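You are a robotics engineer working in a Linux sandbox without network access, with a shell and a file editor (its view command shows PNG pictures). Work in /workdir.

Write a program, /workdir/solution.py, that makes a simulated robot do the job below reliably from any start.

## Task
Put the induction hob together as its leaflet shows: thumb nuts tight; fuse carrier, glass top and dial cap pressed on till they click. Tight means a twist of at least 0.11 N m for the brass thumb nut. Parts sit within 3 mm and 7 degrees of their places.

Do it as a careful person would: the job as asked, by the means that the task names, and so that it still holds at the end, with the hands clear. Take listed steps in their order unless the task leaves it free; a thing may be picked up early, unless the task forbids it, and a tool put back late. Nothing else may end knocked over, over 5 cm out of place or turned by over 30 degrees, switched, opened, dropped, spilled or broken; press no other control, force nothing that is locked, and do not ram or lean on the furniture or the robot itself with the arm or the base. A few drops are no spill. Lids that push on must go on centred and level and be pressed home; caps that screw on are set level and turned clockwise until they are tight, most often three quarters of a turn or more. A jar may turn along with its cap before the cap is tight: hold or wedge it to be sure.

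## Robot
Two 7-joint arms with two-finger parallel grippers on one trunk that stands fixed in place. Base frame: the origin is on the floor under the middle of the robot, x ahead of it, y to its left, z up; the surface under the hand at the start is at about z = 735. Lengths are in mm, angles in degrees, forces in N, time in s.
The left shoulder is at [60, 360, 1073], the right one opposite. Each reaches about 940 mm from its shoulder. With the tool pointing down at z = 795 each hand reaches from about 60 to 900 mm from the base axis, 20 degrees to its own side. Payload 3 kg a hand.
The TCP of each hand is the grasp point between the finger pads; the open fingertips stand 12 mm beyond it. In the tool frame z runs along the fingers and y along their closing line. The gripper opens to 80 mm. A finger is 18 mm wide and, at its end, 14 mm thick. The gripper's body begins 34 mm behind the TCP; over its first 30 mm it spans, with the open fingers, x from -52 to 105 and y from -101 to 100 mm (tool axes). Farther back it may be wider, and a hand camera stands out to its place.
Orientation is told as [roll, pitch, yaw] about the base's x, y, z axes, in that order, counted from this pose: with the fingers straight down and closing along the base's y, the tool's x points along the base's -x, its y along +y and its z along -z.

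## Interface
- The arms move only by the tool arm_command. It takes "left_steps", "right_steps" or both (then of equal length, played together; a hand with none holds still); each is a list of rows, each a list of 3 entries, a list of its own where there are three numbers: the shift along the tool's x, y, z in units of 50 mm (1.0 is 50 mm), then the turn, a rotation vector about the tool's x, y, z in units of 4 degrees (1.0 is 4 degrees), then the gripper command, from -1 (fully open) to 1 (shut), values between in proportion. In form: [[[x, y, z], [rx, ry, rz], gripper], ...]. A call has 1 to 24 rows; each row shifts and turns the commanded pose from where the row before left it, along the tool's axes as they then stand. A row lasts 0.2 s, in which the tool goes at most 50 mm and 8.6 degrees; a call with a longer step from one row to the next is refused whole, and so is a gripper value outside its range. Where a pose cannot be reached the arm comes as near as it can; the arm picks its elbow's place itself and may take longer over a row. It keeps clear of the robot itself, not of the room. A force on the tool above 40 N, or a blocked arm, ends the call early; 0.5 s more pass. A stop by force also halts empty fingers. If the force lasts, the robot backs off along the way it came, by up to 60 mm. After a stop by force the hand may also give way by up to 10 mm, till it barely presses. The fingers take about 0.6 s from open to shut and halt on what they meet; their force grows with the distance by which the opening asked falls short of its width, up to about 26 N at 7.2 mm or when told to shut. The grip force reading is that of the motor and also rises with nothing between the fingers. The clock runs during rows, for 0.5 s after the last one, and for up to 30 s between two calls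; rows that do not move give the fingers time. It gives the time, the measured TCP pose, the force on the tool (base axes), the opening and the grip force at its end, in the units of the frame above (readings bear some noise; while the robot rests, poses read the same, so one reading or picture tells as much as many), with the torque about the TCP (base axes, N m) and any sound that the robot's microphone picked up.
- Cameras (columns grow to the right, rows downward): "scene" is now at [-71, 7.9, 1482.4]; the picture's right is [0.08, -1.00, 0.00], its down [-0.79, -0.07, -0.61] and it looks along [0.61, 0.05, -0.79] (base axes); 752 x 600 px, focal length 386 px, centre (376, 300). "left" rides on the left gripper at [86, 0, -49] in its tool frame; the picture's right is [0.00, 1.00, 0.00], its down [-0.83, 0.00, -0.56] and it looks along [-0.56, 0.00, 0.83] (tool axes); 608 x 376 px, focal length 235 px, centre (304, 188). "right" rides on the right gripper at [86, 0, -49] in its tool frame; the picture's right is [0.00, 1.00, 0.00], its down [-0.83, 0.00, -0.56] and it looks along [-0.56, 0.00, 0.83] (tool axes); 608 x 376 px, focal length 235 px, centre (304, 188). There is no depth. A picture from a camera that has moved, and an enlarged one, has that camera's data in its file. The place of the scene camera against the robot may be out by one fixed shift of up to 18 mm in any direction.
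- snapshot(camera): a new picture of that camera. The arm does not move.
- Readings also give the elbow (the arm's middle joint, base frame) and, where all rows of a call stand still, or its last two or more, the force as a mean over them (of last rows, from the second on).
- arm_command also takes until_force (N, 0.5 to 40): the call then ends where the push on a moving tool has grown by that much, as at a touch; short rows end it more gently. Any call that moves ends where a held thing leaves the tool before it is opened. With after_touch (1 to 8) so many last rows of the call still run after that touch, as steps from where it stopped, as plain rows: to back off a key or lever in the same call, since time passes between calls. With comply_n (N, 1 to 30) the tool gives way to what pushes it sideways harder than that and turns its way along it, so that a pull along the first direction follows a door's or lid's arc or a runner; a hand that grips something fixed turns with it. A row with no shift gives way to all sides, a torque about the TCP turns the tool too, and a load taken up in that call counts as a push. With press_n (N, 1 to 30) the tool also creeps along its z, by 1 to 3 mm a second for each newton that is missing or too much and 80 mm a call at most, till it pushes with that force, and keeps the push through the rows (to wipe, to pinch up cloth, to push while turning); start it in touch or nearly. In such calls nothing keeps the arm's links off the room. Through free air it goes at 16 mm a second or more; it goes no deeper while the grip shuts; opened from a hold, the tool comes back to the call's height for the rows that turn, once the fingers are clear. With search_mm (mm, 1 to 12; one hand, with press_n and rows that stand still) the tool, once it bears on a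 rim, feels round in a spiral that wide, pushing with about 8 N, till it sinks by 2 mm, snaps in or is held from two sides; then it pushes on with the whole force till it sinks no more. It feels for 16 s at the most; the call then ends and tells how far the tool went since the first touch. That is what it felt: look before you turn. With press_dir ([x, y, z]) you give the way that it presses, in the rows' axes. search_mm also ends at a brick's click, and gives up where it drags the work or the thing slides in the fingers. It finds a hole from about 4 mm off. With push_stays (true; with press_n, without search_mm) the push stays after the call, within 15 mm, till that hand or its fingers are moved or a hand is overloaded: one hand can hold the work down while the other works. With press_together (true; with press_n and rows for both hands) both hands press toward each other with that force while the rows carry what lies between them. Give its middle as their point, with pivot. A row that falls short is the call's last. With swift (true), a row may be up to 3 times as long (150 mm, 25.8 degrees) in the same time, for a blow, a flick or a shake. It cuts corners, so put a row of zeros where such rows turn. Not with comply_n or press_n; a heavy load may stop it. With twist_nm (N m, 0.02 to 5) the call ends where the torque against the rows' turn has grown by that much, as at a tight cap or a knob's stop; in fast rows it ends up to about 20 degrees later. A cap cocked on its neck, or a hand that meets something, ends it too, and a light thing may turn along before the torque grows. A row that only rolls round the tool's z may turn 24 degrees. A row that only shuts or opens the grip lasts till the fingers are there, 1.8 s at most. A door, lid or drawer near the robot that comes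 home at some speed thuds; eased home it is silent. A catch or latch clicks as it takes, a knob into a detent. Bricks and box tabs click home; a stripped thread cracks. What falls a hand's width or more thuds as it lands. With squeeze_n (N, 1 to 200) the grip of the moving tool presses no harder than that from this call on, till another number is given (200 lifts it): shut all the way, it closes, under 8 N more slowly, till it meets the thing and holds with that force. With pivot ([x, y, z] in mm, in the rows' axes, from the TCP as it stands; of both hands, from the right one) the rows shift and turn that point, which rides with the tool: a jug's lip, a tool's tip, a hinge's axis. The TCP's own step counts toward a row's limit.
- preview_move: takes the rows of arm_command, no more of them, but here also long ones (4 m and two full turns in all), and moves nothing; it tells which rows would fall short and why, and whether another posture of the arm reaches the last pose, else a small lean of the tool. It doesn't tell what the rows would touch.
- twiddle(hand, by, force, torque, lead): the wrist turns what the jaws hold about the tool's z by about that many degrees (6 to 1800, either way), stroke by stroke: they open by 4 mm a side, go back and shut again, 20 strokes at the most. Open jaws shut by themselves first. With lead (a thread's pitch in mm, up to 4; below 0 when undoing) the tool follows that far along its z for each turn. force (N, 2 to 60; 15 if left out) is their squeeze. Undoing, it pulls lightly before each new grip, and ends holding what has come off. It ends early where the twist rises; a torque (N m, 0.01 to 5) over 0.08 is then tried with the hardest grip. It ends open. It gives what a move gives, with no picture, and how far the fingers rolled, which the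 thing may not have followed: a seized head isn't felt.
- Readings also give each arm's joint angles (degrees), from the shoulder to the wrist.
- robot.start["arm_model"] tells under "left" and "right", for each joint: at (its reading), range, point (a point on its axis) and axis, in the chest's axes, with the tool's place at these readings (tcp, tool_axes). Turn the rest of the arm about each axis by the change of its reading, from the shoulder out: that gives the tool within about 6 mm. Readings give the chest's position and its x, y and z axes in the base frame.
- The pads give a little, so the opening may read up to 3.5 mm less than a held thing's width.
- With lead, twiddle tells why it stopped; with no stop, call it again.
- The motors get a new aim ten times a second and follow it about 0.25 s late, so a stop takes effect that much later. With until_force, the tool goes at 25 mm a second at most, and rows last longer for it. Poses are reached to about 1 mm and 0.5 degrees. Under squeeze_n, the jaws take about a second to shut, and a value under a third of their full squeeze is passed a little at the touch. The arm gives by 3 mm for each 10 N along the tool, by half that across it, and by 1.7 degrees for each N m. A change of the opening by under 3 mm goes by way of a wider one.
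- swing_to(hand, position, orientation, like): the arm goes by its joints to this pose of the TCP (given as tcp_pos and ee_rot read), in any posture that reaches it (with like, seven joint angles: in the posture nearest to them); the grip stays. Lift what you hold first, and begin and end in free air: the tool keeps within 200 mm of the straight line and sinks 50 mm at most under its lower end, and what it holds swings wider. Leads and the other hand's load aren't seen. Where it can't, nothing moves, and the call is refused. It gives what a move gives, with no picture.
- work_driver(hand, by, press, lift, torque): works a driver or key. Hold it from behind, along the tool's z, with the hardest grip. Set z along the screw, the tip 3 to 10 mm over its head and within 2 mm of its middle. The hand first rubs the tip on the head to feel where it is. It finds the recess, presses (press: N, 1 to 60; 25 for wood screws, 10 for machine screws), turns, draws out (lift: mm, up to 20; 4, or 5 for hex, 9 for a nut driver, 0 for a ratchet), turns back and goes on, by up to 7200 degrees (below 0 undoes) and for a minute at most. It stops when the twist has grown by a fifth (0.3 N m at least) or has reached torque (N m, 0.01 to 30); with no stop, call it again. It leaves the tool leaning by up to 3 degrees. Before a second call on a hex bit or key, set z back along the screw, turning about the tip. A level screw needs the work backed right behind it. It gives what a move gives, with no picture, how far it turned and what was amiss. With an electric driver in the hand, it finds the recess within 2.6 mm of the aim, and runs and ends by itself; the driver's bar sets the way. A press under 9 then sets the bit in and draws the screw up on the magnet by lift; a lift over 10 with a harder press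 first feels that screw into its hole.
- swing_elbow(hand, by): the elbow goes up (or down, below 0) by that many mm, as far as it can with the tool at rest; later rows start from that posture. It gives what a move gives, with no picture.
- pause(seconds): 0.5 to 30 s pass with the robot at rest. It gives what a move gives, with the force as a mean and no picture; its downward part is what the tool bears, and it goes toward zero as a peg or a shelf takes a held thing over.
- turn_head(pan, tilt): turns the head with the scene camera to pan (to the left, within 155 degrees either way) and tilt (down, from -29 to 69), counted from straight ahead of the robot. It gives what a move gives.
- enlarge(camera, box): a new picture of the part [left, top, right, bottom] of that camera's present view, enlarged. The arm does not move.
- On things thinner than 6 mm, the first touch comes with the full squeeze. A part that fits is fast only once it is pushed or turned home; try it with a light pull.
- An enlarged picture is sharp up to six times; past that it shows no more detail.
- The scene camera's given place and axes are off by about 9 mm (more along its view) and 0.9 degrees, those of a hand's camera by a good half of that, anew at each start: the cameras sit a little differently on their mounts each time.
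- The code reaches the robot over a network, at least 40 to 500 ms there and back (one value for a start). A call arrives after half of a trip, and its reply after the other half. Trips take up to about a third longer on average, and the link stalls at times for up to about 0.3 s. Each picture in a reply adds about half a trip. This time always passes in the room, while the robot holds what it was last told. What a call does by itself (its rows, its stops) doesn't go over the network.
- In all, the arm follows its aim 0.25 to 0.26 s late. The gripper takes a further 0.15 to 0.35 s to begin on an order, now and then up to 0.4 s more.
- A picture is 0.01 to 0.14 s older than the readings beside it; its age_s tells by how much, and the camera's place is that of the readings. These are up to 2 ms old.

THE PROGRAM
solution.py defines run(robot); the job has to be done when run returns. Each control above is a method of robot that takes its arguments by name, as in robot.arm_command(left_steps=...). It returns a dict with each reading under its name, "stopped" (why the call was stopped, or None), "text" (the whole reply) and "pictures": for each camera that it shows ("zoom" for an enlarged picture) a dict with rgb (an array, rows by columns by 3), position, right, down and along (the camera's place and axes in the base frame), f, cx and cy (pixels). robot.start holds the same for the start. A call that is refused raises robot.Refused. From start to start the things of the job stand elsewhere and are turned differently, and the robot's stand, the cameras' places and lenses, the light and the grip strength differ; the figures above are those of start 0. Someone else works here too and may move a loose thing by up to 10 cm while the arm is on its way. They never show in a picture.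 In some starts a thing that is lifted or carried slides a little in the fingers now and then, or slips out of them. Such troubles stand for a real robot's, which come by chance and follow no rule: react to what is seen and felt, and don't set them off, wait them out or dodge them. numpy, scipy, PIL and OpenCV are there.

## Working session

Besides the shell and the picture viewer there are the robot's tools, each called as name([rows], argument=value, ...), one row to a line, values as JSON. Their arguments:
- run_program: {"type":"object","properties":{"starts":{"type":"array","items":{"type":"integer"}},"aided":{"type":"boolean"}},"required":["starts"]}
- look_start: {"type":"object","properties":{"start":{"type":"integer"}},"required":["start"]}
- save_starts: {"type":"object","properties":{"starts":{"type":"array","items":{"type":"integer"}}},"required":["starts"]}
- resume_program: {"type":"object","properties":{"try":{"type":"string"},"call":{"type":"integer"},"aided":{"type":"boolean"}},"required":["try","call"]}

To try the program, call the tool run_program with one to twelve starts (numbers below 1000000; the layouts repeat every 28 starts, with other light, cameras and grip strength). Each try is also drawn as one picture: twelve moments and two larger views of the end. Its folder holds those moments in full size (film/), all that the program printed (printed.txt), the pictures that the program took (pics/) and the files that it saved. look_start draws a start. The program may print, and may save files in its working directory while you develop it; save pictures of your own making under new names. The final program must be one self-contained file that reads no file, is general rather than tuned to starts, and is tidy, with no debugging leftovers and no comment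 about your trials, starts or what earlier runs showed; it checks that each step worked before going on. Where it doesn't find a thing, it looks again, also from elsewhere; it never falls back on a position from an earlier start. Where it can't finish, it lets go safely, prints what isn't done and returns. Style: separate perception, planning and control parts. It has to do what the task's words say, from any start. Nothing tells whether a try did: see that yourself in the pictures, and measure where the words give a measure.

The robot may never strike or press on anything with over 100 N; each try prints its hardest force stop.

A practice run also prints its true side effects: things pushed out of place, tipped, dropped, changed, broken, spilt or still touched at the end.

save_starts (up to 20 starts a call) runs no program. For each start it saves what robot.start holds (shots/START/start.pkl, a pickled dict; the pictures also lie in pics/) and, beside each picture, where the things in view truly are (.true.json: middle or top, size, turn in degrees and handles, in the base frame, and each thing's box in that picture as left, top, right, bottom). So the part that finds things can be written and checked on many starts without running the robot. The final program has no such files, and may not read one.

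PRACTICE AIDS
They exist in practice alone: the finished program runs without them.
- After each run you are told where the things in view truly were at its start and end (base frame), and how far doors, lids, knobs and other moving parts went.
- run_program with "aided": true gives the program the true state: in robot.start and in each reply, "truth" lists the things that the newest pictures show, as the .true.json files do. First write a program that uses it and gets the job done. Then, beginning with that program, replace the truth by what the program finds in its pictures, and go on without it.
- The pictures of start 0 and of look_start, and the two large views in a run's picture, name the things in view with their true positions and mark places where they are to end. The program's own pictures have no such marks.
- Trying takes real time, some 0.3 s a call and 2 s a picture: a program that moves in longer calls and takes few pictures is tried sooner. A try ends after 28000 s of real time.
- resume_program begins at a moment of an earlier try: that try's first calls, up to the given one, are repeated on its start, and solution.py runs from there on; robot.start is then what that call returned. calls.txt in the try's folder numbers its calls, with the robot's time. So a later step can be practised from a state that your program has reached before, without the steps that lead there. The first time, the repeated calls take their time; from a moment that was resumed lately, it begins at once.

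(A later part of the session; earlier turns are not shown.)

```bash
cd /workdir && cat src/l_look.py
```

```text
# ======================================================================================
# Control: looking with the hands' cameras
# ======================================================================================

class Crew:
    """The two hands and what they know. One hand works at a time, while the other waits aside."""
    TABLE_HEIGHT, TALLEST = 735.0, 280.0

    def __init__(self, robot):
        self.link = Link(robot)
        self.hands = [Hand(self.link, side) for side in ("left", "right")]
        self.reaches = [hand.reach for hand in self.hands]
        self.scene = Scene(find_table([Picture(robot.start["pictures"]["scene"], Mount())], self.TABLE_HEIGHT))
        self.scene.bodies += [Body("column", pose_of(reach.shoulder - 360 * UP)) for reach in self.reaches]
        self.surveyed = False
        self._relief = None, None

    def relief(self, *without):
        bodies = self.scene.without(*without, *(hand.load for hand in self.hands if hand.load))
        state = [self.surveyed, self.scene.table, *(np.round(b.pose[:3] * (100, 100, 100, 2)).tobytes() for b in bodies)]
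        if state != self._relief[0]:
            self._relief = state, Relief(self.scene.table, bodies, 0 if self.surveyed else self.TALLEST)
        return self._relief[1]

    def park(self, hand):
        sign = hand.reach.sign
        aside = hand.reach.from_polar((550, -12 * sign, self.TABLE_HEIGHT + 600, 0, 0, 33 * sign))
        if distance(hand.tool, aside) > 40:
            hand.asked = 80.0
            hand.travel(aside, self.relief())
        if hand.wound:
            with contextlib.suppress(Trouble):
                hand.swing(aside, hand.reach.solve(aside), self.relief())

    def use(self, reach):
        """The hand of that arm, once the other one is out of its way."""
        for hand in self.hands:
            if hand.reach is not reach:
                self.park(hand)
        hand = self.hands[self.reaches.index(reach)]
        if hand.wound and not hand.load:
            self.park(hand)
        return hand

    def view(self, point, far, hands=None, **options):
        """Brings the hand that can do it best to look at a point; None if neither can."""
        for _ in range(3):
            plans = [(plan_view(hand.reach, point, far, self.relief(), hand.tool, **options), hand) for hand in hands or self.hands]
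            plans = [(plan.cost + hand.reach.span(point) / 400, plan.tool, hand) for plan, hand in plans if plan]
            if not plans:
                break
            _, tool, hand = min(plans, key=lambda plan: plan[0])
            self.use(hand.reach).asked = 80.0
            try:
                hand.travel(tool, self.relief())
                return hand
            except Trouble:
                hand.reach.barred.append(tool)
        return None


class Finder:
    """Looks for the things that are missing or have been moved."""

    def __init__(self, crew):
        self.crew, self.scene = crew, crew.scene

    def overview(self, **options):
        """Pictures of the whole table from high above."""
        crew, points, pictures = self.crew, [], []
        for point in self.scene.table.grid(330):
            reach = min(crew.reaches, key=lambda arm: arm.span(point))
            point = point - max(0.0, reach.span(point) - 800) * unit((point - reach.shoulder) * (1, 1, 0))
            if all(np.linalg.norm(point - other) > 130 for _, other in points):
                points.append((crew.reaches.index(reach), point))
        for side, point in sorted(points, key=lambda item: (item[0], item[1][0])):
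            hand = crew.view(point, 400, [crew.hands[side]], **options)
            if hand:
                pictures.append(hand.snapshot())
        return pictures

    def search(self, pictures):
        """Adds the missing parts that the pictures show, with a close look at the small and the doubtful ones."""
        scene = self.scene
        evidences = [Evidence(picture, scene.table) for picture in pictures]
        merits = recognise(scene.missing(), evidences, scene.bodies, scene.floor, least=0.2)
        sure = [body for body in merits if merits[body] > 0.55 and body.shape.radius > 38]
        scene.bodies += sure
        spots = [body.centre for body in merits if body not in sure]
        spots += [apply(body.pose, (x, 0, 16)) for body in scene.bodies if body.kind == "rack" for x in (0, -55, 55)]
        inspected = []
        for spot in (spots + odd_spots(evidences, scene.table, scene.bodies))[:22]:
            if scene.missing() and not scene.explains(spot) and all(np.linalg.norm(spot - other) > 25 for other in inspected):
                inspected.append(spot)
                scene.bodies += self.inspect(spot, scene.missing(), scene.bodies)

    def inspect(self, spot, kinds, known, far=190, about=60, sought=None, again=True):
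        """The things of these kinds that a close look at a spot shows, with their merits.

        One at the picture's edge gets a look of its own. A thing that is sought after it was lost may lie in any way.
        """
        hand = self.crew.view(spot, far)
        if hand is None:
            return {}
        picture, floor = hand.pictures(spot[None], about)[-1], functools.partial(self.scene.floor, body=sought)
        ways = tumbles if sought and sought.shape.radius < 80 else attitudes
        found = recognise(kinds, [Evidence(picture, self.scene.table)], known, floor, ways, 0.35)
        whole = {body: found[body] for body in found if picture.shows(body.cloud).mean() > (0.9 if again else 0.6)}
        for body in found:
            if again and body not in whole:
                others = self.inspect(body.centre, [body.kind], [*known, *whole], far, about, sought, False)
                whole |= {b: others[b] for b in others if np.linalg.norm(b.centre - body.centre) < body.shape.radius + 10}
        return whole

    def inspect_all_round(self, spot, kind, known, about):
        """Looks at a spot from four sides for a part that may lie on others, then closer at what it finds: {body: merit}."""
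        radius, evidences = SHAPES[kind].radius, []
        for angle in range(45, 360, 90):
            hand = self.crew.view(spot + 60 * heading(angle), 190 + radius + about / 4)
            if hand:
                evidences.append(Evidence(hand.pictures(spot[None], about)[-1], self.scene.table))
        found = recognise_propped(kind, evidences, known, self.scene.table)
        best = max(found, key=found.get, default=None)
        if best and found[best] > 0.15 and about > radius + 40:
            found |= self.inspect_all_round(best.centre, kind, known, radius + 25)
        return found

    def confirm(self, body, pictures):
        """Fits a thing at rest anew, before it is touched."""
        scene = self.scene
        if tipped(body.pose) and scene.refit(body, pictures, LYING, least=0.75):
            return
        if not scene.refit(body, pictures, scene.belief(body), (6, 3, 1.5, 0.7, 0.4), 0.58, scene.variants(body)):
            raise Lost(body)
        if scene.ground(body):
            scene.refit(body, pictures, NUDGED)

    def follow(self, carrier, pictures):
        """Fits the base, or the glass on it, anew if the pictures show it; it may have been nudged."""
        scene, before = self.scene, carrier.pose
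        borne, pose = scene.trial(carrier, before, pictures, NUDGED)
        if borne > 0.7 and distance(pose, before) < 0.8:
            scene.move(carrier, pose)
        elif borne:
            starts = [shifted(before, 12 * heading(angle)) for angle in range(0, 360, 90) if borne < 0.55]
            if not scene.refit(carrier, pictures, NUDGED, (10, 5, 2.5, 1.2, 0.5), max(borne - 0.02, 0.42), starts):
                if borne < 0.5:
                    raise Lost(scene.first("base"))
                scene.move(carrier, pose)

    def find_again(self, body, near):
        """Looks for a thing, with all that rides on it, in ever wider circles; the longer it looks, the less it asks."""
        scene, kind = self.scene, body.kind
        scene.parents.pop(body, None)
        under = [scene.first("glass")] if kind == "base" and scene.floor(near, body) > scene.table.z + 40 else []
        known, radius = scene.without(body, *under), body.shape.radius
        if len(scene.family(body)) > 1:
            kind, SHAPES["assembly"] = "assembly", scene.whole(body)

        def looks():
            middle, far = np.array([*near[:2], scene.floor(near, body) + 10]), 300 if radius > 100 else 210
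            yield self.inspect(middle, [kind], known, far + 35, 200, body)
            yield self.inspect_all_round(middle, kind, known, 180) if radius < 150 else {}
            yield from (self.inspect(middle + 85 * heading(a), [kind], known, far, 110, body) for a in range(45, 360, 90))
            evidences = [Evidence(picture, scene.table) for picture in self.overview()]
            likely = recognise([kind], evidences, known, functools.partial(scene.floor, body=body), least=0.2)
            spots = [other.centre for other in likely] + odd_spots(evidences, scene.table, known)
            yield from (self.inspect(spot, [kind], known, 190 + radius, 60 + radius, body) for spot in spots[:10])
            for spot in [scene.first("base").centre, *spots[:3]] if radius < 150 else ():
                yield self.inspect_all_round(spot, kind, known, 170)

        merits = {}
        for count, found in enumerate(looks()):
            merits |= found
            best = max(merits, key=merits.get, default=None)
            if best and merits[best] > (0.56 if count == 0 else max(0.35, 0.5 - 0.015 * count)):
                scene.move(body, best.pose)
                scene.ground(body)
                return
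        raise Trouble(f"the {body.kind} is not to be found")


class Survey:
    """Finds the table and everything on it, and calibrates the hands' cameras on the way."""

    def __init__(self, crew):
        self.crew, self.pictures = crew, []

    def run(self):
        crew, scene = self.crew, self.crew.scene
        for hand in crew.hands:
            picture = hand.snapshot()
            calibrate_on_fingers(hand.enlarge(picture, picture.screens[0].cloud))
        self.pictures = Finder(crew).overview(lowest=scene.table.z + crew.TALLEST + 45)
        scene.table = find_table(self.pictures, scene.table.z, scene.table)
        evidences = [Evidence(picture, scene.table) for picture in self.pictures]
        for kind, height in (("glass", SHAPES["rest"].high[2]), ("base", 0)):
            found = recognise([kind], evidences, scene.bodies, lambda _: scene.table.z + height, least=0.15)
            if not found:
                raise Trouble(f"the {kind} is not to be seen")
            scene.bodies += found
        for evidence in evidences:
            evidence.explain(scene.bodies)
        leaflet = find_leaflet(evidences, scene.table)
        if leaflet:
            fit({leaflet: LYING}, self.pictures, scene.bodies, (6, 3, 1.5))
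            scene.bodies.append(leaflet)
        crew.surveyed = True
        self.calibrate()
        scene.bodies.append(Body("rest", raised(scene.first("glass").pose, -SHAPES["rest"].high[2])))
        scene.bodies += recognise(["coil", "main board", "key board", "rack"], evidences, scene.bodies, scene.floor)
        Finder(crew).search(self.pictures[:len(evidences)])

    def calibrate(self):
        """Each hand looks at the glass from several sides; that fixes its camera's mount and the table's height."""
        crew, scene = self.crew, self.crew.scene
        glass, base = scene.first("glass"), scene.first("base")
        for hand in crew.hands:
            for facing, far, along, slant in ((90, 290, 0, 14), (0, 200, 60, 0), (0, 270, 0, 42), (-90, 290, -60, 28), (-150, 220, 0, 0)):
                if crew.view(apply(glass.pose, (along, 0, 30)), far, [hand], facing=-hand.reach.sign * facing, slant=slant):
                    self.pictures.append(hand.snapshot())
        calibrate_on_glass(glass, base, self.pictures, scene.bodies, [hand.mount for hand in crew.hands])
        scene.table.pose[2, 3] = glass.pose[2, 3] - SHAPES["rest"].high[2]
```

```bash
cd /workdir && cat src/z_job.py src/n_pair.py
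```

```text
# ======================================================================================
# The job, in the leaflet's order
# ======================================================================================

class Job:
    """The base is filled while it stands on the glass, where both hands reach it; then it goes back on the table."""
    SHIFT = 62.0  # how far the glass can be moved along its rest
    NEAR = 300.0  # parts this near to its middle may be freed by that
    TRIES = 6

    def __init__(self, crew):
        self.crew, self.scene = crew, crew.scene
        self.finder = Finder(crew)
        self.handler, self.pair = Handler(crew, self.finder), Pair(crew, self.finder)
        self.base, self.glass, self.rest = map(self.scene.first, ("base", "glass", "rest"))
        self.parts = {}  # the part of each seat that has been begun
        self.fastened, self.checked = set(), set()  # the seats that have clicked or come tight; those found right
        self.shifts, self.cleared = [0.0, self.SHIFT, -self.SHIFT], False

    def undone(self):
        return [seat for seat in LEAFLET if seat not in self.checked or self.parts[seat] not in self.scene.parents]

    def next_step(self):
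        """The step that is due, with its arguments; None when all is done."""
        seat = next(iter(self.undone()), None)
        on_table = self.base.pose[2, 3] < self.scene.table.z + 10 and not self.handler.holder(self.base)
        on_glass = not on_table and not self.handler.holder(self.base)
        if seat is None:
            return None
        if not self.cleared:
            return self.clear_round_glass,
        if seat is LEAFLET[0] and not on_glass:
            return self.raise_base,
        if seat.kind == "glass":
            return (self.close, seat) if on_table else (self.lower_base,)
        return self.mount, seat

    def run(self):
        """Does step after step; after trouble it sets things right and does the step that is then due."""
        troubles, lost = collections.Counter(), []
        while step := self.next_step():
            try:
                if lost:
                    self.empty_hands()
                    self.finder.find_again(lost[-1].body, lost[-1].near)
                    lost.pop()
                else:
                    step[0](*step[1:])
            except Trouble as trouble:
                troubles[step] += 1
                if troubles[step] == self.TRIES:
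                    raise
                lost += [trouble] * isinstance(trouble, Lost)
                for reach in self.crew.reaches if isinstance(trouble, NoWay) else ():
                    reach.barred.clear()
                self.back_off()

    def back_off(self):
        if self.pair.grips:
            self.pair.abandon()
        for hand in self.crew.hands:
            if hand.tool[2, 3] < self.scene.table.z + 180:
                hand.rise(50, 10)

    def empty_hands(self):
        for hand in self.crew.hands:
            if hand.load:
                self.handler.put_aside(hand.load)

    def stack(self, shift):
        """The glass, that far along its rest, and the base on top of it."""
        home = raised(self.rest.pose, SHAPES["rest"].high[2])
        return [Body("glass", home @ pose_of((shift, 0, 0))), Body("base", raised(home, SHAPES["glass"].high[2]))]

    def working_shift(self):
        """Where the glass is to lie while it bears the base, so that the base can afterwards be set down beside it."""
        glass, base = self.stack(0.0)
        relief = Relief(self.scene.table, [glass, *self.scene.without(self.glass, self.base, *self.scene.loose())])
        return self.SHIFT if plan_stand(self.crew.reaches, base.pose, glass.pose, relief) is None else 0.0

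    def working_relief(self, body, *others):
        """The relief as it will be with the base on the glass, where it may wander a little, without that body."""
        glass, base = self.stack(self.working_shift)
        bases = [Body("base", shifted(base.pose, 14 * heading(angle))) for angle in range(0, 360, 60)]
        return Relief(self.scene.table, [*self.scene.without(body, self.glass, self.base), glass, *bases, *others])

    def crowded(self, within=np.inf):
        """The parts, within that distance of the rest, that the hands could hardly take once the base is on the glass."""
        near = [body for body in self.scene.loose() if distance(body.pose, self.rest.pose) < within]
        return [body for body in near if not can_take(holds_of(self.crew.reaches, body.kind, 28), body.pose, self.working_relief(body))]

    def clear_away(self, body):
        """Moves a part to a place where the glass and the base will not be in the way."""
        swept = [self.stack(shift)[0] for shift in (self.SHIFT, -self.SHIFT) if self.shifts]
        self.handler.make_room(body)
        self.handler.put_aside(body, later=self.working_relief(body, Body("base", self.base.pose), *swept))

    def clear_crowded(self, within=np.inf):
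        for body in self.crowded(within):
            with contextlib.suppress(NoWay):
                self.clear_away(body)

    def shift_glass(self, shift):
        crew, scene = self.crew, self.scene
        if abs(apply(inverse(self.rest.pose), self.glass.pose[:3, 3])[0] - shift) < 12:
            return
        goal = glass_on_rest(self.rest.pose, shift, Relief(scene.table, [self.base]))
        for body in scene.loose():
            if overlap(body, Body("glass", raised(goal, -1))) > 0:
                self.clear_away(body)
        self.pair.lay(self.glass, goal)

    def clear_round_glass(self):
        """Gets the parts out from under the glass, which is shifted to uncover them, from beside it and from far behind it."""
        scene = self.scene
        self.empty_hands()
        while self.shifts and (scene.missing() or self.crowded(self.NEAR)):
            shift = self.shifts[0]
            self.shift_glass(shift)
            for across, far in ((-80, 210), (80, 210), (0, 210), (-50, 290), (50, 290)) if shift else ():
                if scene.missing() and (far < 250 or len(self.shifts) == 1):
                    spot = apply(self.rest.pose, (-np.sign(shift) * 135, across, 8))
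                    scene.bodies += self.finder.inspect(spot, scene.missing(), scene.bodies, far, 65)
            self.clear_crowded(self.NEAR)
            self.shifts.pop(0)
        self.shift_glass(self.working_shift)
        self.shifts.clear()
        self.clear_crowded()
        self.cleared = True

    def raise_base(self):
        goals = [self.glass.pose @ pose_of((-self.working_shift, 0, SHAPES["glass"].high[2]))]
        self.handler.set_down(*self.handler.fetch(self.base, goals))

    def part_for(self, seat):
        if seat not in self.parts:
            free = [body for body in self.scene.loose(seat.kind) if body not in self.parts.values()]
            if not free:
                self.finder.search(self.finder.overview())
                raise Trouble(f"the {seat.kind} has not been found")
            self.parts[seat] = free[0]
        return self.parts[seat]

    def mount(self, seat):
        """Puts one part on, fastens it and checks it."""
        handler, body, hand = self.handler, self.part_for(seat), None
        if not handler.holder(body):
            self.empty_hands()
        self.checked.discard(seat)
        self.crew.link.sounds.clear()
        if body not in self.scene.parents:
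            self.fastened.discard(seat)
            hand = handler.seat(body, seat)
            if seat.fastening != "thread":
                handler.let_go(hand, 45)
        if seat.fastening and seat not in self.fastened:
            hand = handler.tighten(body, seat, hand) if seat.fastening == "thread" else self.click(body, seat, hand)
            self.fastened.add(seat)
        off, turned = handler.error(body, seat, hand)
        if not seat.fastening and (off > 1.4 or turned > 3):
            off, turned = handler.error(body, seat, handler.press(body, 7, hand))
        if off > 2.4 or turned > 5.5:
            if seat.fastening:
                self.fastened.discard(seat)
            else:
                del self.scene.parents[body]
            raise Trouble(f"the {seat.kind} does not sit right")
        self.scene.move(body, seat.nearest(self.scene.parents[body].pose, body.pose))
        self.checked.add(seat)

    def click(self, body, seat, hand):
        """Presses a part that has not clicked yet; if it then neither clicks nor sits right, it is to be put on anew."""
        if not self.crew.link.clicked():
            hand = self.handler.press(body, 29, hand)
        if not self.crew.link.clicked() and self.handler.error(body, seat, hand)[0] > 1:
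            del self.scene.parents[body]
            raise Trouble(f"the {seat.kind} does not click")
        return hand

    def lower_base(self):
        """Takes the filled base to the table; the cap is moved if it lies in the way."""
        crew, caps = self.crew, self.scene.loose("cap")
        self.empty_hands()
        plans = (plan_stand(crew.reaches, self.base.pose, self.glass.pose, crew.relief(self.base, *gone)) for gone in ([], caps))
        goal = next((plan for plan in plans if plan is not None), None)
        if goal is None:
            raise Trouble("there is no place on the table for the base")
        for cap in caps:
            later = Relief(self.scene.table, [*self.scene.without(cap), Body("glass", raised(goal, 38))])
            if later.room(cap.cloud + 3 * UP) < 6:
                self.handler.put_aside(cap, later=later)
        self.pair.lay(self.base, goal)

    def close(self, seat):
        """Puts the glass on, and presses it home if it has not gone there."""
        glass, link = self.glass, self.crew.link
        self.pair.put_on(glass, seat)
        off = distance(glass.pose, self.base.pose @ seat.pose)
        if off < 8 and (off > 2.5 or not link.clicked()):
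            self.handler.press(glass, 29)
        if not link.clicked():
            raise Trouble("the glass does not click")
        glass.pose = flat_pose(*glass.pose[:2, 3], (self.base.pose @ seat.pose)[2, 3], yaw_of(glass.pose))
        self.scene.parents[glass], self.parts[seat] = self.base, glass
        self.checked.add(seat)


def run(robot):
    crew, job = Crew(robot), None
    try:
        Survey(crew).run()
        job = Job(crew)
        job.run()
    except Trouble as trouble:
        print(f"Gave up: {trouble}. Not done:", ", ".join(seat.kind for seat in (job.undone() if job else LEAFLET)))
        if job:
            with contextlib.suppress(Trouble):
                job.back_off()
                job.empty_hands()
    for hand in crew.hands:
        with contextlib.suppress(Trouble):
            crew.park(hand)


class Pair:
    """Both hands, carrying the glass or the base between them by two of its corners."""
    SQUEEZES = {"glass": 22.0, "base": 28.0}
    GIVE = 0.15  # mm for each newton

    def __init__(self, crew, finder):
        self.crew, self.scene, self.finder = crew, crew.scene, finder
        self.hands, self.link = crew.hands, crew.link
        self.body = self.grips = None

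    @property
    def squeeze(self):
        left, right = self.hands
        line = unit((right.tool[:3, 3] - left.tool[:3, 3]) * (1, 1, 0))
        return float((right.reading("force") - left.reading("force")) @ line / 2)

    @property
    def gap(self):
        return distance(*(hand.tool for hand in self.hands))

    @property
    def pushes(self):
        """The downward push of each hand; below zero while it bears a weight."""
        return [hand.reading("force")[2] for hand in self.hands]

    def move(self, goals, step=25.0, count=1, **options):
        count = max(count, *(len(hand.rows([goal], step)) for hand, goal in zip(self.hands, goals)))
        rows = {f"{hand.side}_steps": hand.rows([goal], step, count) for hand, goal in zip(self.hands, goals)}
        return self.link.call("arm_command", **rows, **options)

    @staticmethod
    def spread(tools, by):
        line = unit((tools[1][:3, 3] - tools[0][:3, 3]) * (1, 1, 0))
        return shifted(tools[0], -by * line), shifted(tools[1], by * line)

    def pictures(self):
        return [hand.snapshot() for hand in self.hands]

    def take(self, body, goal):
        """Straddles two corners of a thing, so that it can be carried to the goal, and presses them together."""
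        crew, self.body = self.crew, body
        starts = [shifted(body.pose, share * unit(goal[:3, 3] - body.pose[:3, 3])) for share in (0, 4, 8)]
        plan = next(filter(None, (plan_cradles(crew.reaches, body.kind, [start, goal], crew.relief(body)) for start in starts)), None)
        if plan is None:
            raise Trouble(f"the hands can't hold the {body.kind} on its way")
        for hand in self.hands:
            crew.park(hand)
        for hand, tool in zip(self.hands, self.spread([body.pose @ grip for grip in plan[1]], 6)):
            hand.asked = CRADLE_OPENING
            hand.travel(raised(tool, 70), crew.relief())
        self.finder.confirm(body, self.pictures())
        wide = self.spread([body.pose @ grip for grip in plan[1]], 6)
        self.move([raised(tool, 32) for tool in wide])
        if self.move(wide, step=4, until_force=8)["stopped"]:
            raise Trouble(f"the fingers met something beside the {body.kind}")
        self.move([hand.tool for hand in self.hands], count=9, press_n=self.SQUEEZES[body.kind], press_together=True)
        self.grips = [inverse(body.pose) @ hand.tool for hand in self.hands]
        if self.squeeze < self.SQUEEZES[body.kind] / 2:
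            raise Trouble(f"the hands did not close on the {body.kind}")

    def carry(self, pose, step=20.0):
        """Carries the load in a straight line, leg by leg; the gap between the hands is trimmed to keep the squeeze."""
        body, start = self.body, self.body.pose
        legs = int(max(distance(start, pose) / 40, angle_between(start, pose) / 8)) + 1
        for leg in range(1, legs + 1):
            self.scene.move(body, blend(start, pose, leg / legs))
            goals = [body.pose @ grip for grip in self.grips]
            gap = self.gap + 2 * self.GIVE * (self.squeeze - self.SQUEEZES[body.kind])
            reply = self.move(self.spread(goals, (gap - distance(*goals)) / 2), step)
            if self.squeeze < 5:
                raise Lost(body)
            if halted(reply) or fell_short(reply):
                raise Trouble(f"the hands were stopped with the {body.kind}")

    def see_load(self, pictures):
        """Finds how the load sits between the hands."""
        if self.scene.refit(self.body, pictures, Belief((3, 3, 2, 1.5, 1.5, 1)), (4, 2, 1, 0.5)):
            self.grips = [inverse(self.body.pose) @ hand.tool for hand in self.hands]

    def bring(self, goal):
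        """Lifts the load over what is in its way and holds it above the goal."""
        body, relief = self.body, self.crew.relief(self.body)
        under = np.vstack([body.shape.skin * (1, 1, 0)] + [apply(grip, hand_points(CRADLE_OPENING)[::3]) for grip in self.grips])
        way = [blend(body.pose, goal, share) for share in np.linspace(0, 1, 12)]
        height = max(pose[2, 3] - relief.headroom(apply(pose, under), 6) for pose in way) + 12
        height = max(height, body.pose[2, 3] + 12, goal[2, 3] + 12)
        self.carry(raised(body.pose, 10), 4)
        self.see_load(self.pictures())
        self.carry(raised(body.pose, height - body.pose[2, 3]), 10)
        self.carry(raised(goal, height - goal[2, 3]))

    def lower(self, goal, begin, force):
        """Lowers the load from that height over the goal till the hands push with that force, it catches or it clicks."""
        self.link.sounds.clear()
        with contextlib.suppress(Trouble):
            for height in np.arange(begin, -8, -1.5):
                self.carry(raised(goal, height), 3)
                if sum(self.pushes) > force or max(self.pushes) > 14 or self.link.clicked():
                    return

    def release(self):
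        """Draws the hands apart till they are clear of the load, and up."""
        wanted = self.gap + 12 * bool(self.grips)
        self.grips = None
        for _ in range(5):
            if self.gap < wanted - 1:
                self.move(self.spread([hand.tool for hand in self.hands], min(8.0, (wanted - self.gap) / 2 + 1)), step=4)
        for height, step in ((25, 8), (45, 25)):
            above = [raised(hand.tool, height) for hand in self.hands]
            if self.move(above, step)["stopped"]:
                self.move(above, step)

    def abandon(self):
        """Sets the load down where it is, if it is still held, and lets go."""
        body = self.body
        if self.squeeze > 5:
            drop = max(0.0, self.crew.relief(body).headroom(apply(body.pose, body.shape.skin * (1, 1, 0)), 0))
            self.lower(raised(body.pose, -drop), drop, -2)
        self.release()

    def lay(self, body, goal):
        """Takes the glass or the base to another place."""
        self.take(body, goal)
        self.bring(goal)
        self.carry(raised(goal, 12), 10)
        self.see_load(self.pictures())
        self.lower(goal, 3, -2)
        self.release()
        self.scene.move(body, goal)
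        self.finder.confirm(body, self.pictures())

    def put_on(self, body, seat):
        """Puts the glass on the base and presses it home."""
        base = self.scene.first(seat.parent)
        self.take(body, seat.nearest(base.pose, body.pose))
        self.bring(base.pose @ seat.pose)
        for height in (seat.entry + 8, seat.entry + 2):
            self.carry(raised(base.pose @ seat.pose, height), 8)
            pictures = self.pictures()
            self.see_load(pictures)
            if not self.scene.refit(base, pictures, NUDGED):
                raise Lost(base)
        self.lower(base.pose @ seat.pose, seat.entry, 22)
        self.release()
        self.scene.refit(body, self.pictures(), Belief((2, 2, 4, 1.5, 1.5, 1)), (5, 2.5, 1, 0.5))
```

```bash
cd /workdir && cat src/h_plan.py
```

```text
@dataclass(eq=False)
class Grip:
    """A tool pose in the frame of the thing that it holds.

    A thin thing may be met askew: the fingers turn it into line as they shut.
    """
    tool: np.ndarray
    handle: Handle
    skew: float = 0.0
    cost: float = 0.0

    @property
    def lean(self):
        return round(180 - tilt_of(self.tool))

    @property
    def entry(self):
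        """The tool's pose before the fingers shut."""
        middle = pose_of((self.handle.x, self.handle.y, 0))
        return middle @ flat_pose(0, 0, 0, self.skew) @ inverse(middle) @ self.tool

    def opening(self, margin, skewed=True):
        skew = np.radians(abs(self.skew) * skewed)
        return min(80.0, self.handle.width / np.cos(skew) + 28 * np.tan(skew) + 2 * margin)


PAD = np.array([(x, 0, z) for x in spaced(-9, 9, 1) for z in spaced(-6, 12.2, 1)])


@functools.lru_cache(maxsize=None)
def grips_of(kind):
    """All grips on a thing's handles, with the tool leaning about its closing line; the best first."""
    found = []
    for rank, handle in enumerate(HANDLES[kind]):
        bearings = range(0, 360, 30) if handle.closing is None else (handle.closing, handle.closing + 180)
        skews = (0, 22, -22, 44, -44) if handle.width < 5 and kind != "base" else (0,)
        for closing, lean, skew in itertools.product(bearings, (0, 10, -10, 19, -19, 28, -28, 38, 47), skews):
            rotation = turn("z", closing - 90) @ turn("y", lean) @ TOOL_DOWN
            pad = PAD @ rotation.T
            height = handle.tips - pad[:, 2].min() + 0.5
            middle = pad[pad[:, 2] + height < handle.top].mean(0)
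            cost = 0.25 * rank + abs(lean) / (30 if handle.closing is not None else 18) + abs(skew) / 15
            grip = Grip(pose_of((handle.x - middle[0], handle.y - middle[1], height), rotation), handle, skew, cost)
            if SHAPES[kind].gap(apply(grip.entry, hand_points(round(grip.opening(2))))).min() > 0:
                found.append(grip)
    return sorted(found, key=lambda grip: grip.cost)


def holds_with(reaches, grips):
    return [(reach, grip) for grip in grips for reach in reaches]


def holds_of(reaches, kind, lean=90):
    """Each arm with each grip on a thing's handles, the best grips first."""
    return holds_with(reaches, [grip for grip in grips_of(kind) if grip.lean <= lean])


def taking(reach, grip, pose, relief):
    """The cost of taking a thing, and the opening to come with; None where it is not possible."""
    for margin, cost in ((6, 0), (3, 0.4)):
        found = stance(reach, pose @ grip.entry, grip.opening(margin), relief)
        if found:
            return found.cost + cost + 2 * abs(found.tool[2, 1]), grip.opening(margin)
    return None


def setting(reach, grip, goals, relief):
    """The cost of setting a thing down at the easiest of the goals, and that goal; None where it is not possible."""
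    options = []
    for goal in goals:
        found = stance(reach, raised(goal, grip.handle.short) @ grip.tool, grip.opening(2, False), relief)
        if found:
            middle, eye = apply(goal, (grip.handle.x, grip.handle.y, grip.handle.tips)), apply(found.tool, CAMERA_IN_TOOL[:3, 3])
            blind = relief.headroom(np.linspace(middle, eye + 20 * UP, 60)[5:], 1) < 0
            options += [(found.cost + 0.8 * blind, goal)] * (grip.lean < 20 or not blind)
    return min(options, key=lambda option: option[0], default=None)


def can_take(holds, pose, relief):
    return any(taking(reach, grip, pose, relief) for reach, grip in holds)


@dataclass
class Carry:
    """One hand takes a thing with one grip and sets it down at a goal."""
    reach: Reach
    grip: Grip
    goal: np.ndarray
    cost: float


def plan_carry(holds, pose, goals, relief, later=None):
    """The cheapest carry from a pose (None for a thing in hand) to one of the goals; later is the relief there."""
    best = None
    for reach, grip in holds:
        if best and grip.cost + 0.4 > best.cost:
            break
        taken = (0.0,) if pose is None else taking(reach, grip, pose, relief)
        there = taken and setting(reach, grip, goals, later or relief)
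        if there and (best is None or grip.cost + taken[0] + there[0] < best.cost):
            best = Carry(reach, grip, there[1], grip.cost + taken[0] + there[0])
    return best


def onward(holds, goals, relief):
    """The best of the holds with which a thing can be set down at one of the goals."""
    return list(itertools.islice((hold for hold in holds if setting(*hold, goals, relief)), 30))


def slides():
    """Ways in which a load may have slid and turned between the pads, the likeliest first."""
    ways = ((0, 2.5, 0), (0, 5.5, 0), (3, 0, 0), (3, 3.5, 0), (0, -3, 0), (0, 8.5, 0), (3, 7, 0), (6, 2, 0),
            (0, 1, 10), (0, 5, 10), (0, 2, 22), (0, 6, 22))
    return [pose_of((sign * x, 0, z), turn("y", sign * tilt)) for x, z, tilt in ways for sign in (1, -1)[:1 + bool(x or tilt)]]


def misses():
    """Offsets with which to try a seat, should the part not go in where it was seen."""
    return [0 * UP] * 2 + [heading(angle) for angle in range(45, 360, 90)]


def plan_press(reaches, body, relief, present=None):
    """An arm and a pose at which its shut fingers touch the top of a thing; None if there is none."""
    handle = HANDLES[body.kind][0]
    point, options = apply(body.pose, (handle.x, handle.y, handle.top)), []
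    for reach, roll, lean in itertools.product(reaches, range(0, 360, 30), (0, 12, 24)):
        outward = bearing(point - reach.shoulder)
        rotation = turn("z", outward) @ turn("y", -lean) @ turn("z", yaw_of(body.pose) + roll - outward) @ TOOL_DOWN
        tips = np.array(list(itertools.product((-9, 9), (-14, 14), (12.2,)))) @ rotation.T
        tool = pose_of(point - tips[tips[:, 2] < tips[:, 2].min() + 1].mean(0), rotation)
        found = stance(reach, raised(tool, 3 + body.shape.radius * np.radians(tilt_of(body.pose))), 0, relief)
        if found:
            away = 0 if present is None else distance(tool, present) / 200 + angle_between(tool, present) / 200
            options.append((found.cost + lean / 10 + away, reach, tool))
    return min(options, key=lambda option: option[0])[1:] if options else None


def free_poses(hull, relief, yaws, price):
    """Poses on the table at which a hull has room, with unlike ones first by their price and their room."""
    table = relief.table
    spots = table.grid(12, 20)
    clear = cv2.distanceTransform(np.uint8(relief.tenths <= 0), cv2.DIST_L2, 5)
    hull = hull[ConvexHull(hull[:, :2]).vertices] * (1, 1, 0)
    rim = np.linspace(hull, np.roll(hull, 1, 0), 1 + 48 // len(hull), endpoint=False).reshape(-1, 3)
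    foot = np.vstack([rim, 0.8 * rim, 0.6 * rim, 0.35 * rim[::2], 0 * rim[:1]])
    rooms = []
    for yaw in yaws:
        points = spots[:, None] + foot @ turn("z", yaw).T
        cells = np.clip(np.round(apply(relief.to_cells, points)[..., :2]).astype(int), 0, np.subtract(clear.shape, 1))
        rooms.append(np.minimum(clear[cells[..., 0], cells[..., 1]], 2 * table.inset(points)).min(1))
    rooms = np.array(rooms)
    costs = np.where(rooms > 8, 30 / np.maximum(rooms, 1) + price(spots), np.inf)
    given = [[] for _ in yaws]
    for row, column in zip(*np.unravel_index(np.argsort(costs, axis=None), costs.shape)):
        if costs[row, column] == np.inf:
            return
        if all(np.linalg.norm(spots[column] - other) > 35 for other in given[row]):
            given[row].append(spots[column])
            yield flat_pose(*spots[column], yaws[row])


def spans_of(reaches, spots):
    return np.array([np.linalg.norm((spots - reach.shoulder)[:, :2], axis=1) for reach in reaches])


def plan_staging(kind, holds, pose, relief, later, onward, attitude=np.eye(3)):
    """A carry to a free place on the table from where one of the onward holds can take the thing."""
    if pose is not None:
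        holds = list(itertools.islice((hold for hold in holds if taking(*hold, pose, relief)), 10))

    def price(spots):
        spans = [spans_of({reach for reach, _ in group}, spots).min(0) for group in (holds, onward)]
        return sum(np.maximum(np.abs(span - 560) - 140, 0) / 60 for span in spans) + 40 / later.table.inset(spots).clip(1)

    lying, carries = pose_of((0, 0, -(SHAPES[kind].hull @ attitude[2]).min()), attitude), []
    yaws = range(0, 360, 90 if SYMMETRY.get(kind) == 0 and attitude[2, 2] == 1 else 30)
    places = free_poses(apply(lying, SHAPES[kind].hull), later, yaws, price) if holds and onward else ()
    for count, place in enumerate(itertools.islice(places, 400)):
        goal = place @ lying
        carry = plan_carry(holds, pose, [goal], relief, later)
        after = carry and plan_carry(onward, goal, [goal], later)
        if after:
            carries.append((carry.cost + after.cost + count / 60, carry))
        if len(carries) > 7:
            break
    return min(carries, key=lambda item: item[0], default=(0, None))[1]


@functools.lru_cache(maxsize=None)
def clamping_faces(kind, axis):
    """Where the pads can bear when they close along one of a part's axes.

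    Gives a frame with its y along that axis, a grid across it, and for each pair of faces their two heights
    and a map: 1 where both bear, and far below 0 where something stands in the way.
    """
    shape, frame, pairs = SHAPES[kind], np.roll(np.eye(3), axis - 1, 0), []
    grid = np.stack(np.meshgrid(*(np.arange(v.min() - 28, v.max() + 28, 0.5) for v in (shape.hull @ frame).T[::2]), indexing="ij"), -1)

    def gap(height):
        return shape.gap(np.insert(grid, 1, height, -1) @ frame.T)

    for low, high in {(round(c[:, axis].min(), 1), round(c[:, axis].max(), 1)) for c in (shape.hull, shape.bulk[0].corners)}:
        if high - low < 74:
            in_way = np.min([gap(y) for y in (low - 2, low - 8, high + 2, high + 8)], 0) < 1.5
            pairs.append((low, high, (np.maximum(gap(low + 0.25), gap(high - 0.25)) < 0) - 1000 * in_way))
    return frame, grid, pairs


@functools.lru_cache(maxsize=None)
def turning_grips(kind, before, after):
    """Grips on a part that keep the hand off the table whichever of two of its directions points up."""
    shape, ups, found = SHAPES[kind], np.array([before, after]), []
    for axis in np.flatnonzero(np.abs(ups).max(0) < 0.15):
        frame, grid, pairs = clamping_faces(kind, axis)
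        spots = grid[32:-32:3, 32:-32:3].reshape(-1, 2)
        for (low, high, face), side, angle in itertools.product(pairs, (0, 180), range(0, 360, 5)):
            rotation, hand = frame @ turn("y", angle) @ turn("z", side), hand_points(round(high - low + 6))
            places = np.insert(spots, 1, (low + high) / 2, 1) @ frame.T
            sunk = (hand @ rotation.T @ ups.T - 0.04 * np.abs(hand[:, :1])).min(0) - (shape.hull @ ups.T).min(0)
            clear = np.all(places @ ups.T + sunk > 1.2, 1) & np.all(ups @ rotation[:, 2] < -0.4)
            cells = np.round((spots[clear, None] + (PAD @ rotation.T @ frame)[:, ::2] - grid[0, 0]) / 0.5).astype(int)
            shares = face[cells[..., 0], cells[..., 1]].sum(1) / np.clip((face > 0).sum() / 4, 1, 250)
            if shares.max(initial=0) > 0.25:
                best = (np.minimum(shares, 1) - np.linalg.norm(places[clear] - shape.centre, axis=1) / 100).argmax()
                tool, cost = pose_of(places[clear][best], rotation), 0.5 / min(shares[best], 1) + 2 + (ups @ rotation[:, 2]).sum()
                if shares[best] > 0.2 and shape.gap(apply(tool, hand)).min() > 1:
                    found.append(Grip(tool, Handle(0, 0, shape.centre[2], shape.high[2], high - low), 0, cost))
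    return sorted(found, key=lambda grip: grip.cost)


@functools.lru_cache(maxsize=None)
def turnings(kind, before, goes):
    """The first goes that set a tipped part upright within so many: the grips for each, and the attitude to let go in.

    The part may be let go while it still leans, if it then falls the right way.
    """
    found = []
    for after in resting_ups(kind):
        angle = np.degrees(np.arccos(np.clip(np.dot(unit(before), unit(after)), -1, 1)))
        if 20 < angle < 125 and (after[2] > 0.75 or (goes > 1 and turnings(kind, after, goes - 1))):
            axis = unit(np.cross(after, before))
            for share in (0, 0.3, 0.5, 0.7):
                short = share * min(steadiness(kind, after, np.cross(unit(after), axis)), angle)
                up = from_rotvec(np.radians(short) * axis) @ unit(after)
                grips = turning_grips(kind, before, tuple(up.round(3)))
                found += [(grips[0].cost + short / 40 + share, grips, attitude_of(up))] if grips else []
    return [option[1:] for option in sorted(found, key=lambda option: option[0])]


def plan_righting(reaches, body, relief):
    """A carry that turns a tipped part nearer to upright, or else brings it to where that can be done."""
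    up, holds = nearest_up(body.kind, body.pose), functools.partial(holds_with, reaches)
    options = next(filter(None, (turnings(body.kind, up, goes) for goes in (1, 2, 3))), [])
    plans = [(holds(grips), holds(grips), attitude) for grips, attitude in options]
    plans += [(holds(turning_grips(body.kind, up, up)), holds(grips), attitude_of(unit(up))) for grips, _ in options[:2]]
    return next(filter(None, (plan_staging(body.kind, now, body.pose, relief, relief, then, attitude)
                              for now, then, attitude in plans)), None)


def plan_stand(reaches, base, glass, relief):
    """A free place on the table to which both hands can carry the base, and where glass and cap can be put on."""
    seats = {seat.kind: seat for seat in LEAFLET}
    caps, bare = holds_of(reaches, "cap", 0)[:8], Relief(relief.table, [body for body in relief.bodies if body.kind != "glass"])
    corners = np.array([(1, 1, 0), (1, -1, 0), (-1, 1, 0), (-1, -1, 0)]) * SHAPES["glass"].high

    def price(spots):
        spans = spans_of(reaches, spots)
        return (np.maximum(spans - 600, 0).sum(0) / 60 + np.maximum(420 - spans, 0).sum(0) / 40
                + np.linalg.norm((spots - glass[:3, 3])[:, :2], axis=1) / 300)

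    def within_reach(goal):
        left, right = spans_of(reaches, apply(goal, corners))
        return np.maximum(left, right[::-1]).min() < 880

    plans = []
    yaws = yaw_of(glass) + np.array([0, -15, 15, -30, 30, -45, 45, -65, 65, -90, 90])
    for count, goal in enumerate(filter(within_reach, free_poses(SHAPES["glass"].hull, relief, yaws, price))):
        on_top = goal @ seats["glass"].pose
        first = plan_cradles(reaches, "base", [base, goal], relief)
        second = first and plan_cradles(reaches, "glass", [glass, on_top], bare)
        if second and plan_carry(caps, None, seats["cap"].poses(on_top), relief):
            plans.append((first[0] + second[0] + count / 40 + abs(wrap(yaw_of(goal) - yaw_of(glass))) / 60, goal))
        if len(plans) > 5 or count > (20 if plans else 80):
            break
    return min(plans, key=lambda plan: plan[0], default=(0, None))[1]


def glass_on_rest(rest, shift, relief):
    """The pose of the glass when it is set down that far along its rest; one end may come to lie on the base."""
    half, bars = SHAPES["glass"].high, SHAPES["rest"].high
    corners = np.array([(1, 1, 0), (1, -1, 0), (-1, -1, 0), (-1, 1, 0)]) * (half - 1)
    rim = np.linspace(corners, np.roll(corners, 1, 0), 200).reshape(-1, 3)
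    hinge = rest @ pose_of((-np.sign(shift) * bars[0], 0, bars[2]))
    for tilt in np.arange(0, 6, 0.2):
        pose = hinge @ pose_of(rotation=turn("y", -np.sign(shift) * tilt)) @ inverse(hinge) @ rest @ pose_of((shift, 0, bars[2]))
        if relief.headroom(apply(pose, rim), 0) > -0.8:
            return pose
    return None


def plan_view(reach, point, far, relief, present, facing=None, slant=0.0, lowest=0.0):
    """A stance from which the hand's camera, about that far away, has the point in the middle of its view."""
    outward, options = bearing(point - reach.shoulder), []
    for back, roll, lean in itertools.product((0, 14, 28, 42), range(0, 360, 30), (14, 24, 34)):
        sight = turn("z", outward) @ turn("y", -back)
        rotation = sight @ turn("z", roll) @ turn("y", lean) @ TOOL_DOWN
        tool = pose_of(point + far * sight[:, 2] - rotation @ CAMERA_IN_TOOL[:3, 3], rotation)
        turned = abs(wrap(roll - facing)) / 25 if facing is not None else angle_between(tool, present) / 150
        options.append((abs(back - slant) / 12 + (34 - lean) / 40 + turned, raised(tool, max(0.0, lowest - tool[2, 3]))))
    best = None
    for cost, tool in sorted(options, key=lambda option: option[0]):
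        if best and cost > best.cost:
            break
        eye = apply(tool, CAMERA_IN_TOOL[:3, 3])
        if relief.headroom(apply(tool, hand_points(80)), 14) < 25:
            continue
        found = stance(reach, tool, 80, relief)
        if found and found.posture.slack > 6:
            found.cost += cost + 3 * any(b.hides(point[None], eye)[0] for b in relief.bodies if b.shape.radius > 150)
            best = found if best is None or found.cost < best.cost else best
    return best


def plan_route(reach, start, joints, goal, points, relief, level=False):
    """Up, round the shoulder and down again, as low as the points that ride with the tool allow.

    Gives the poses, the posture over the goal, and whether the arm can follow the poses between.
    """
    floors = [relief.headroom(apply(pose, points), 14) for pose in (start, goal)]
    if distance(start, goal) < 60 and angle_between(start, goal) < 20 and min(floors) > 8:
        return [goal], reach.solve(goal), True
    for height in np.arange(min(start[2, 3], goal[2, 3]), relief.table.z + 460, 12):
        first, last = (raised(pose, max(0.0, height - pose[2, 3])) for pose in (start, goal))
        posture = reach.solve(last) if min(relief.headroom(apply(p, points), 14) for p in (first, last)) > 14 else None
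        if posture is None:
            continue
        arc = reach.arc(first, joints, last, posture.joints, level)
        if all(relief.headroom(apply(pose, points), 14) > 14 for pose in arc):
            postures = [(pose, reach.solve(pose)) for pose in arc[::2]]
            if all(relief.headroom(arm_points(*pair), 14) > 0 for pair in postures if pair[1]):
                return [first, *arc, goal], posture, all(pair[1] for pair in postures)
    return None
```

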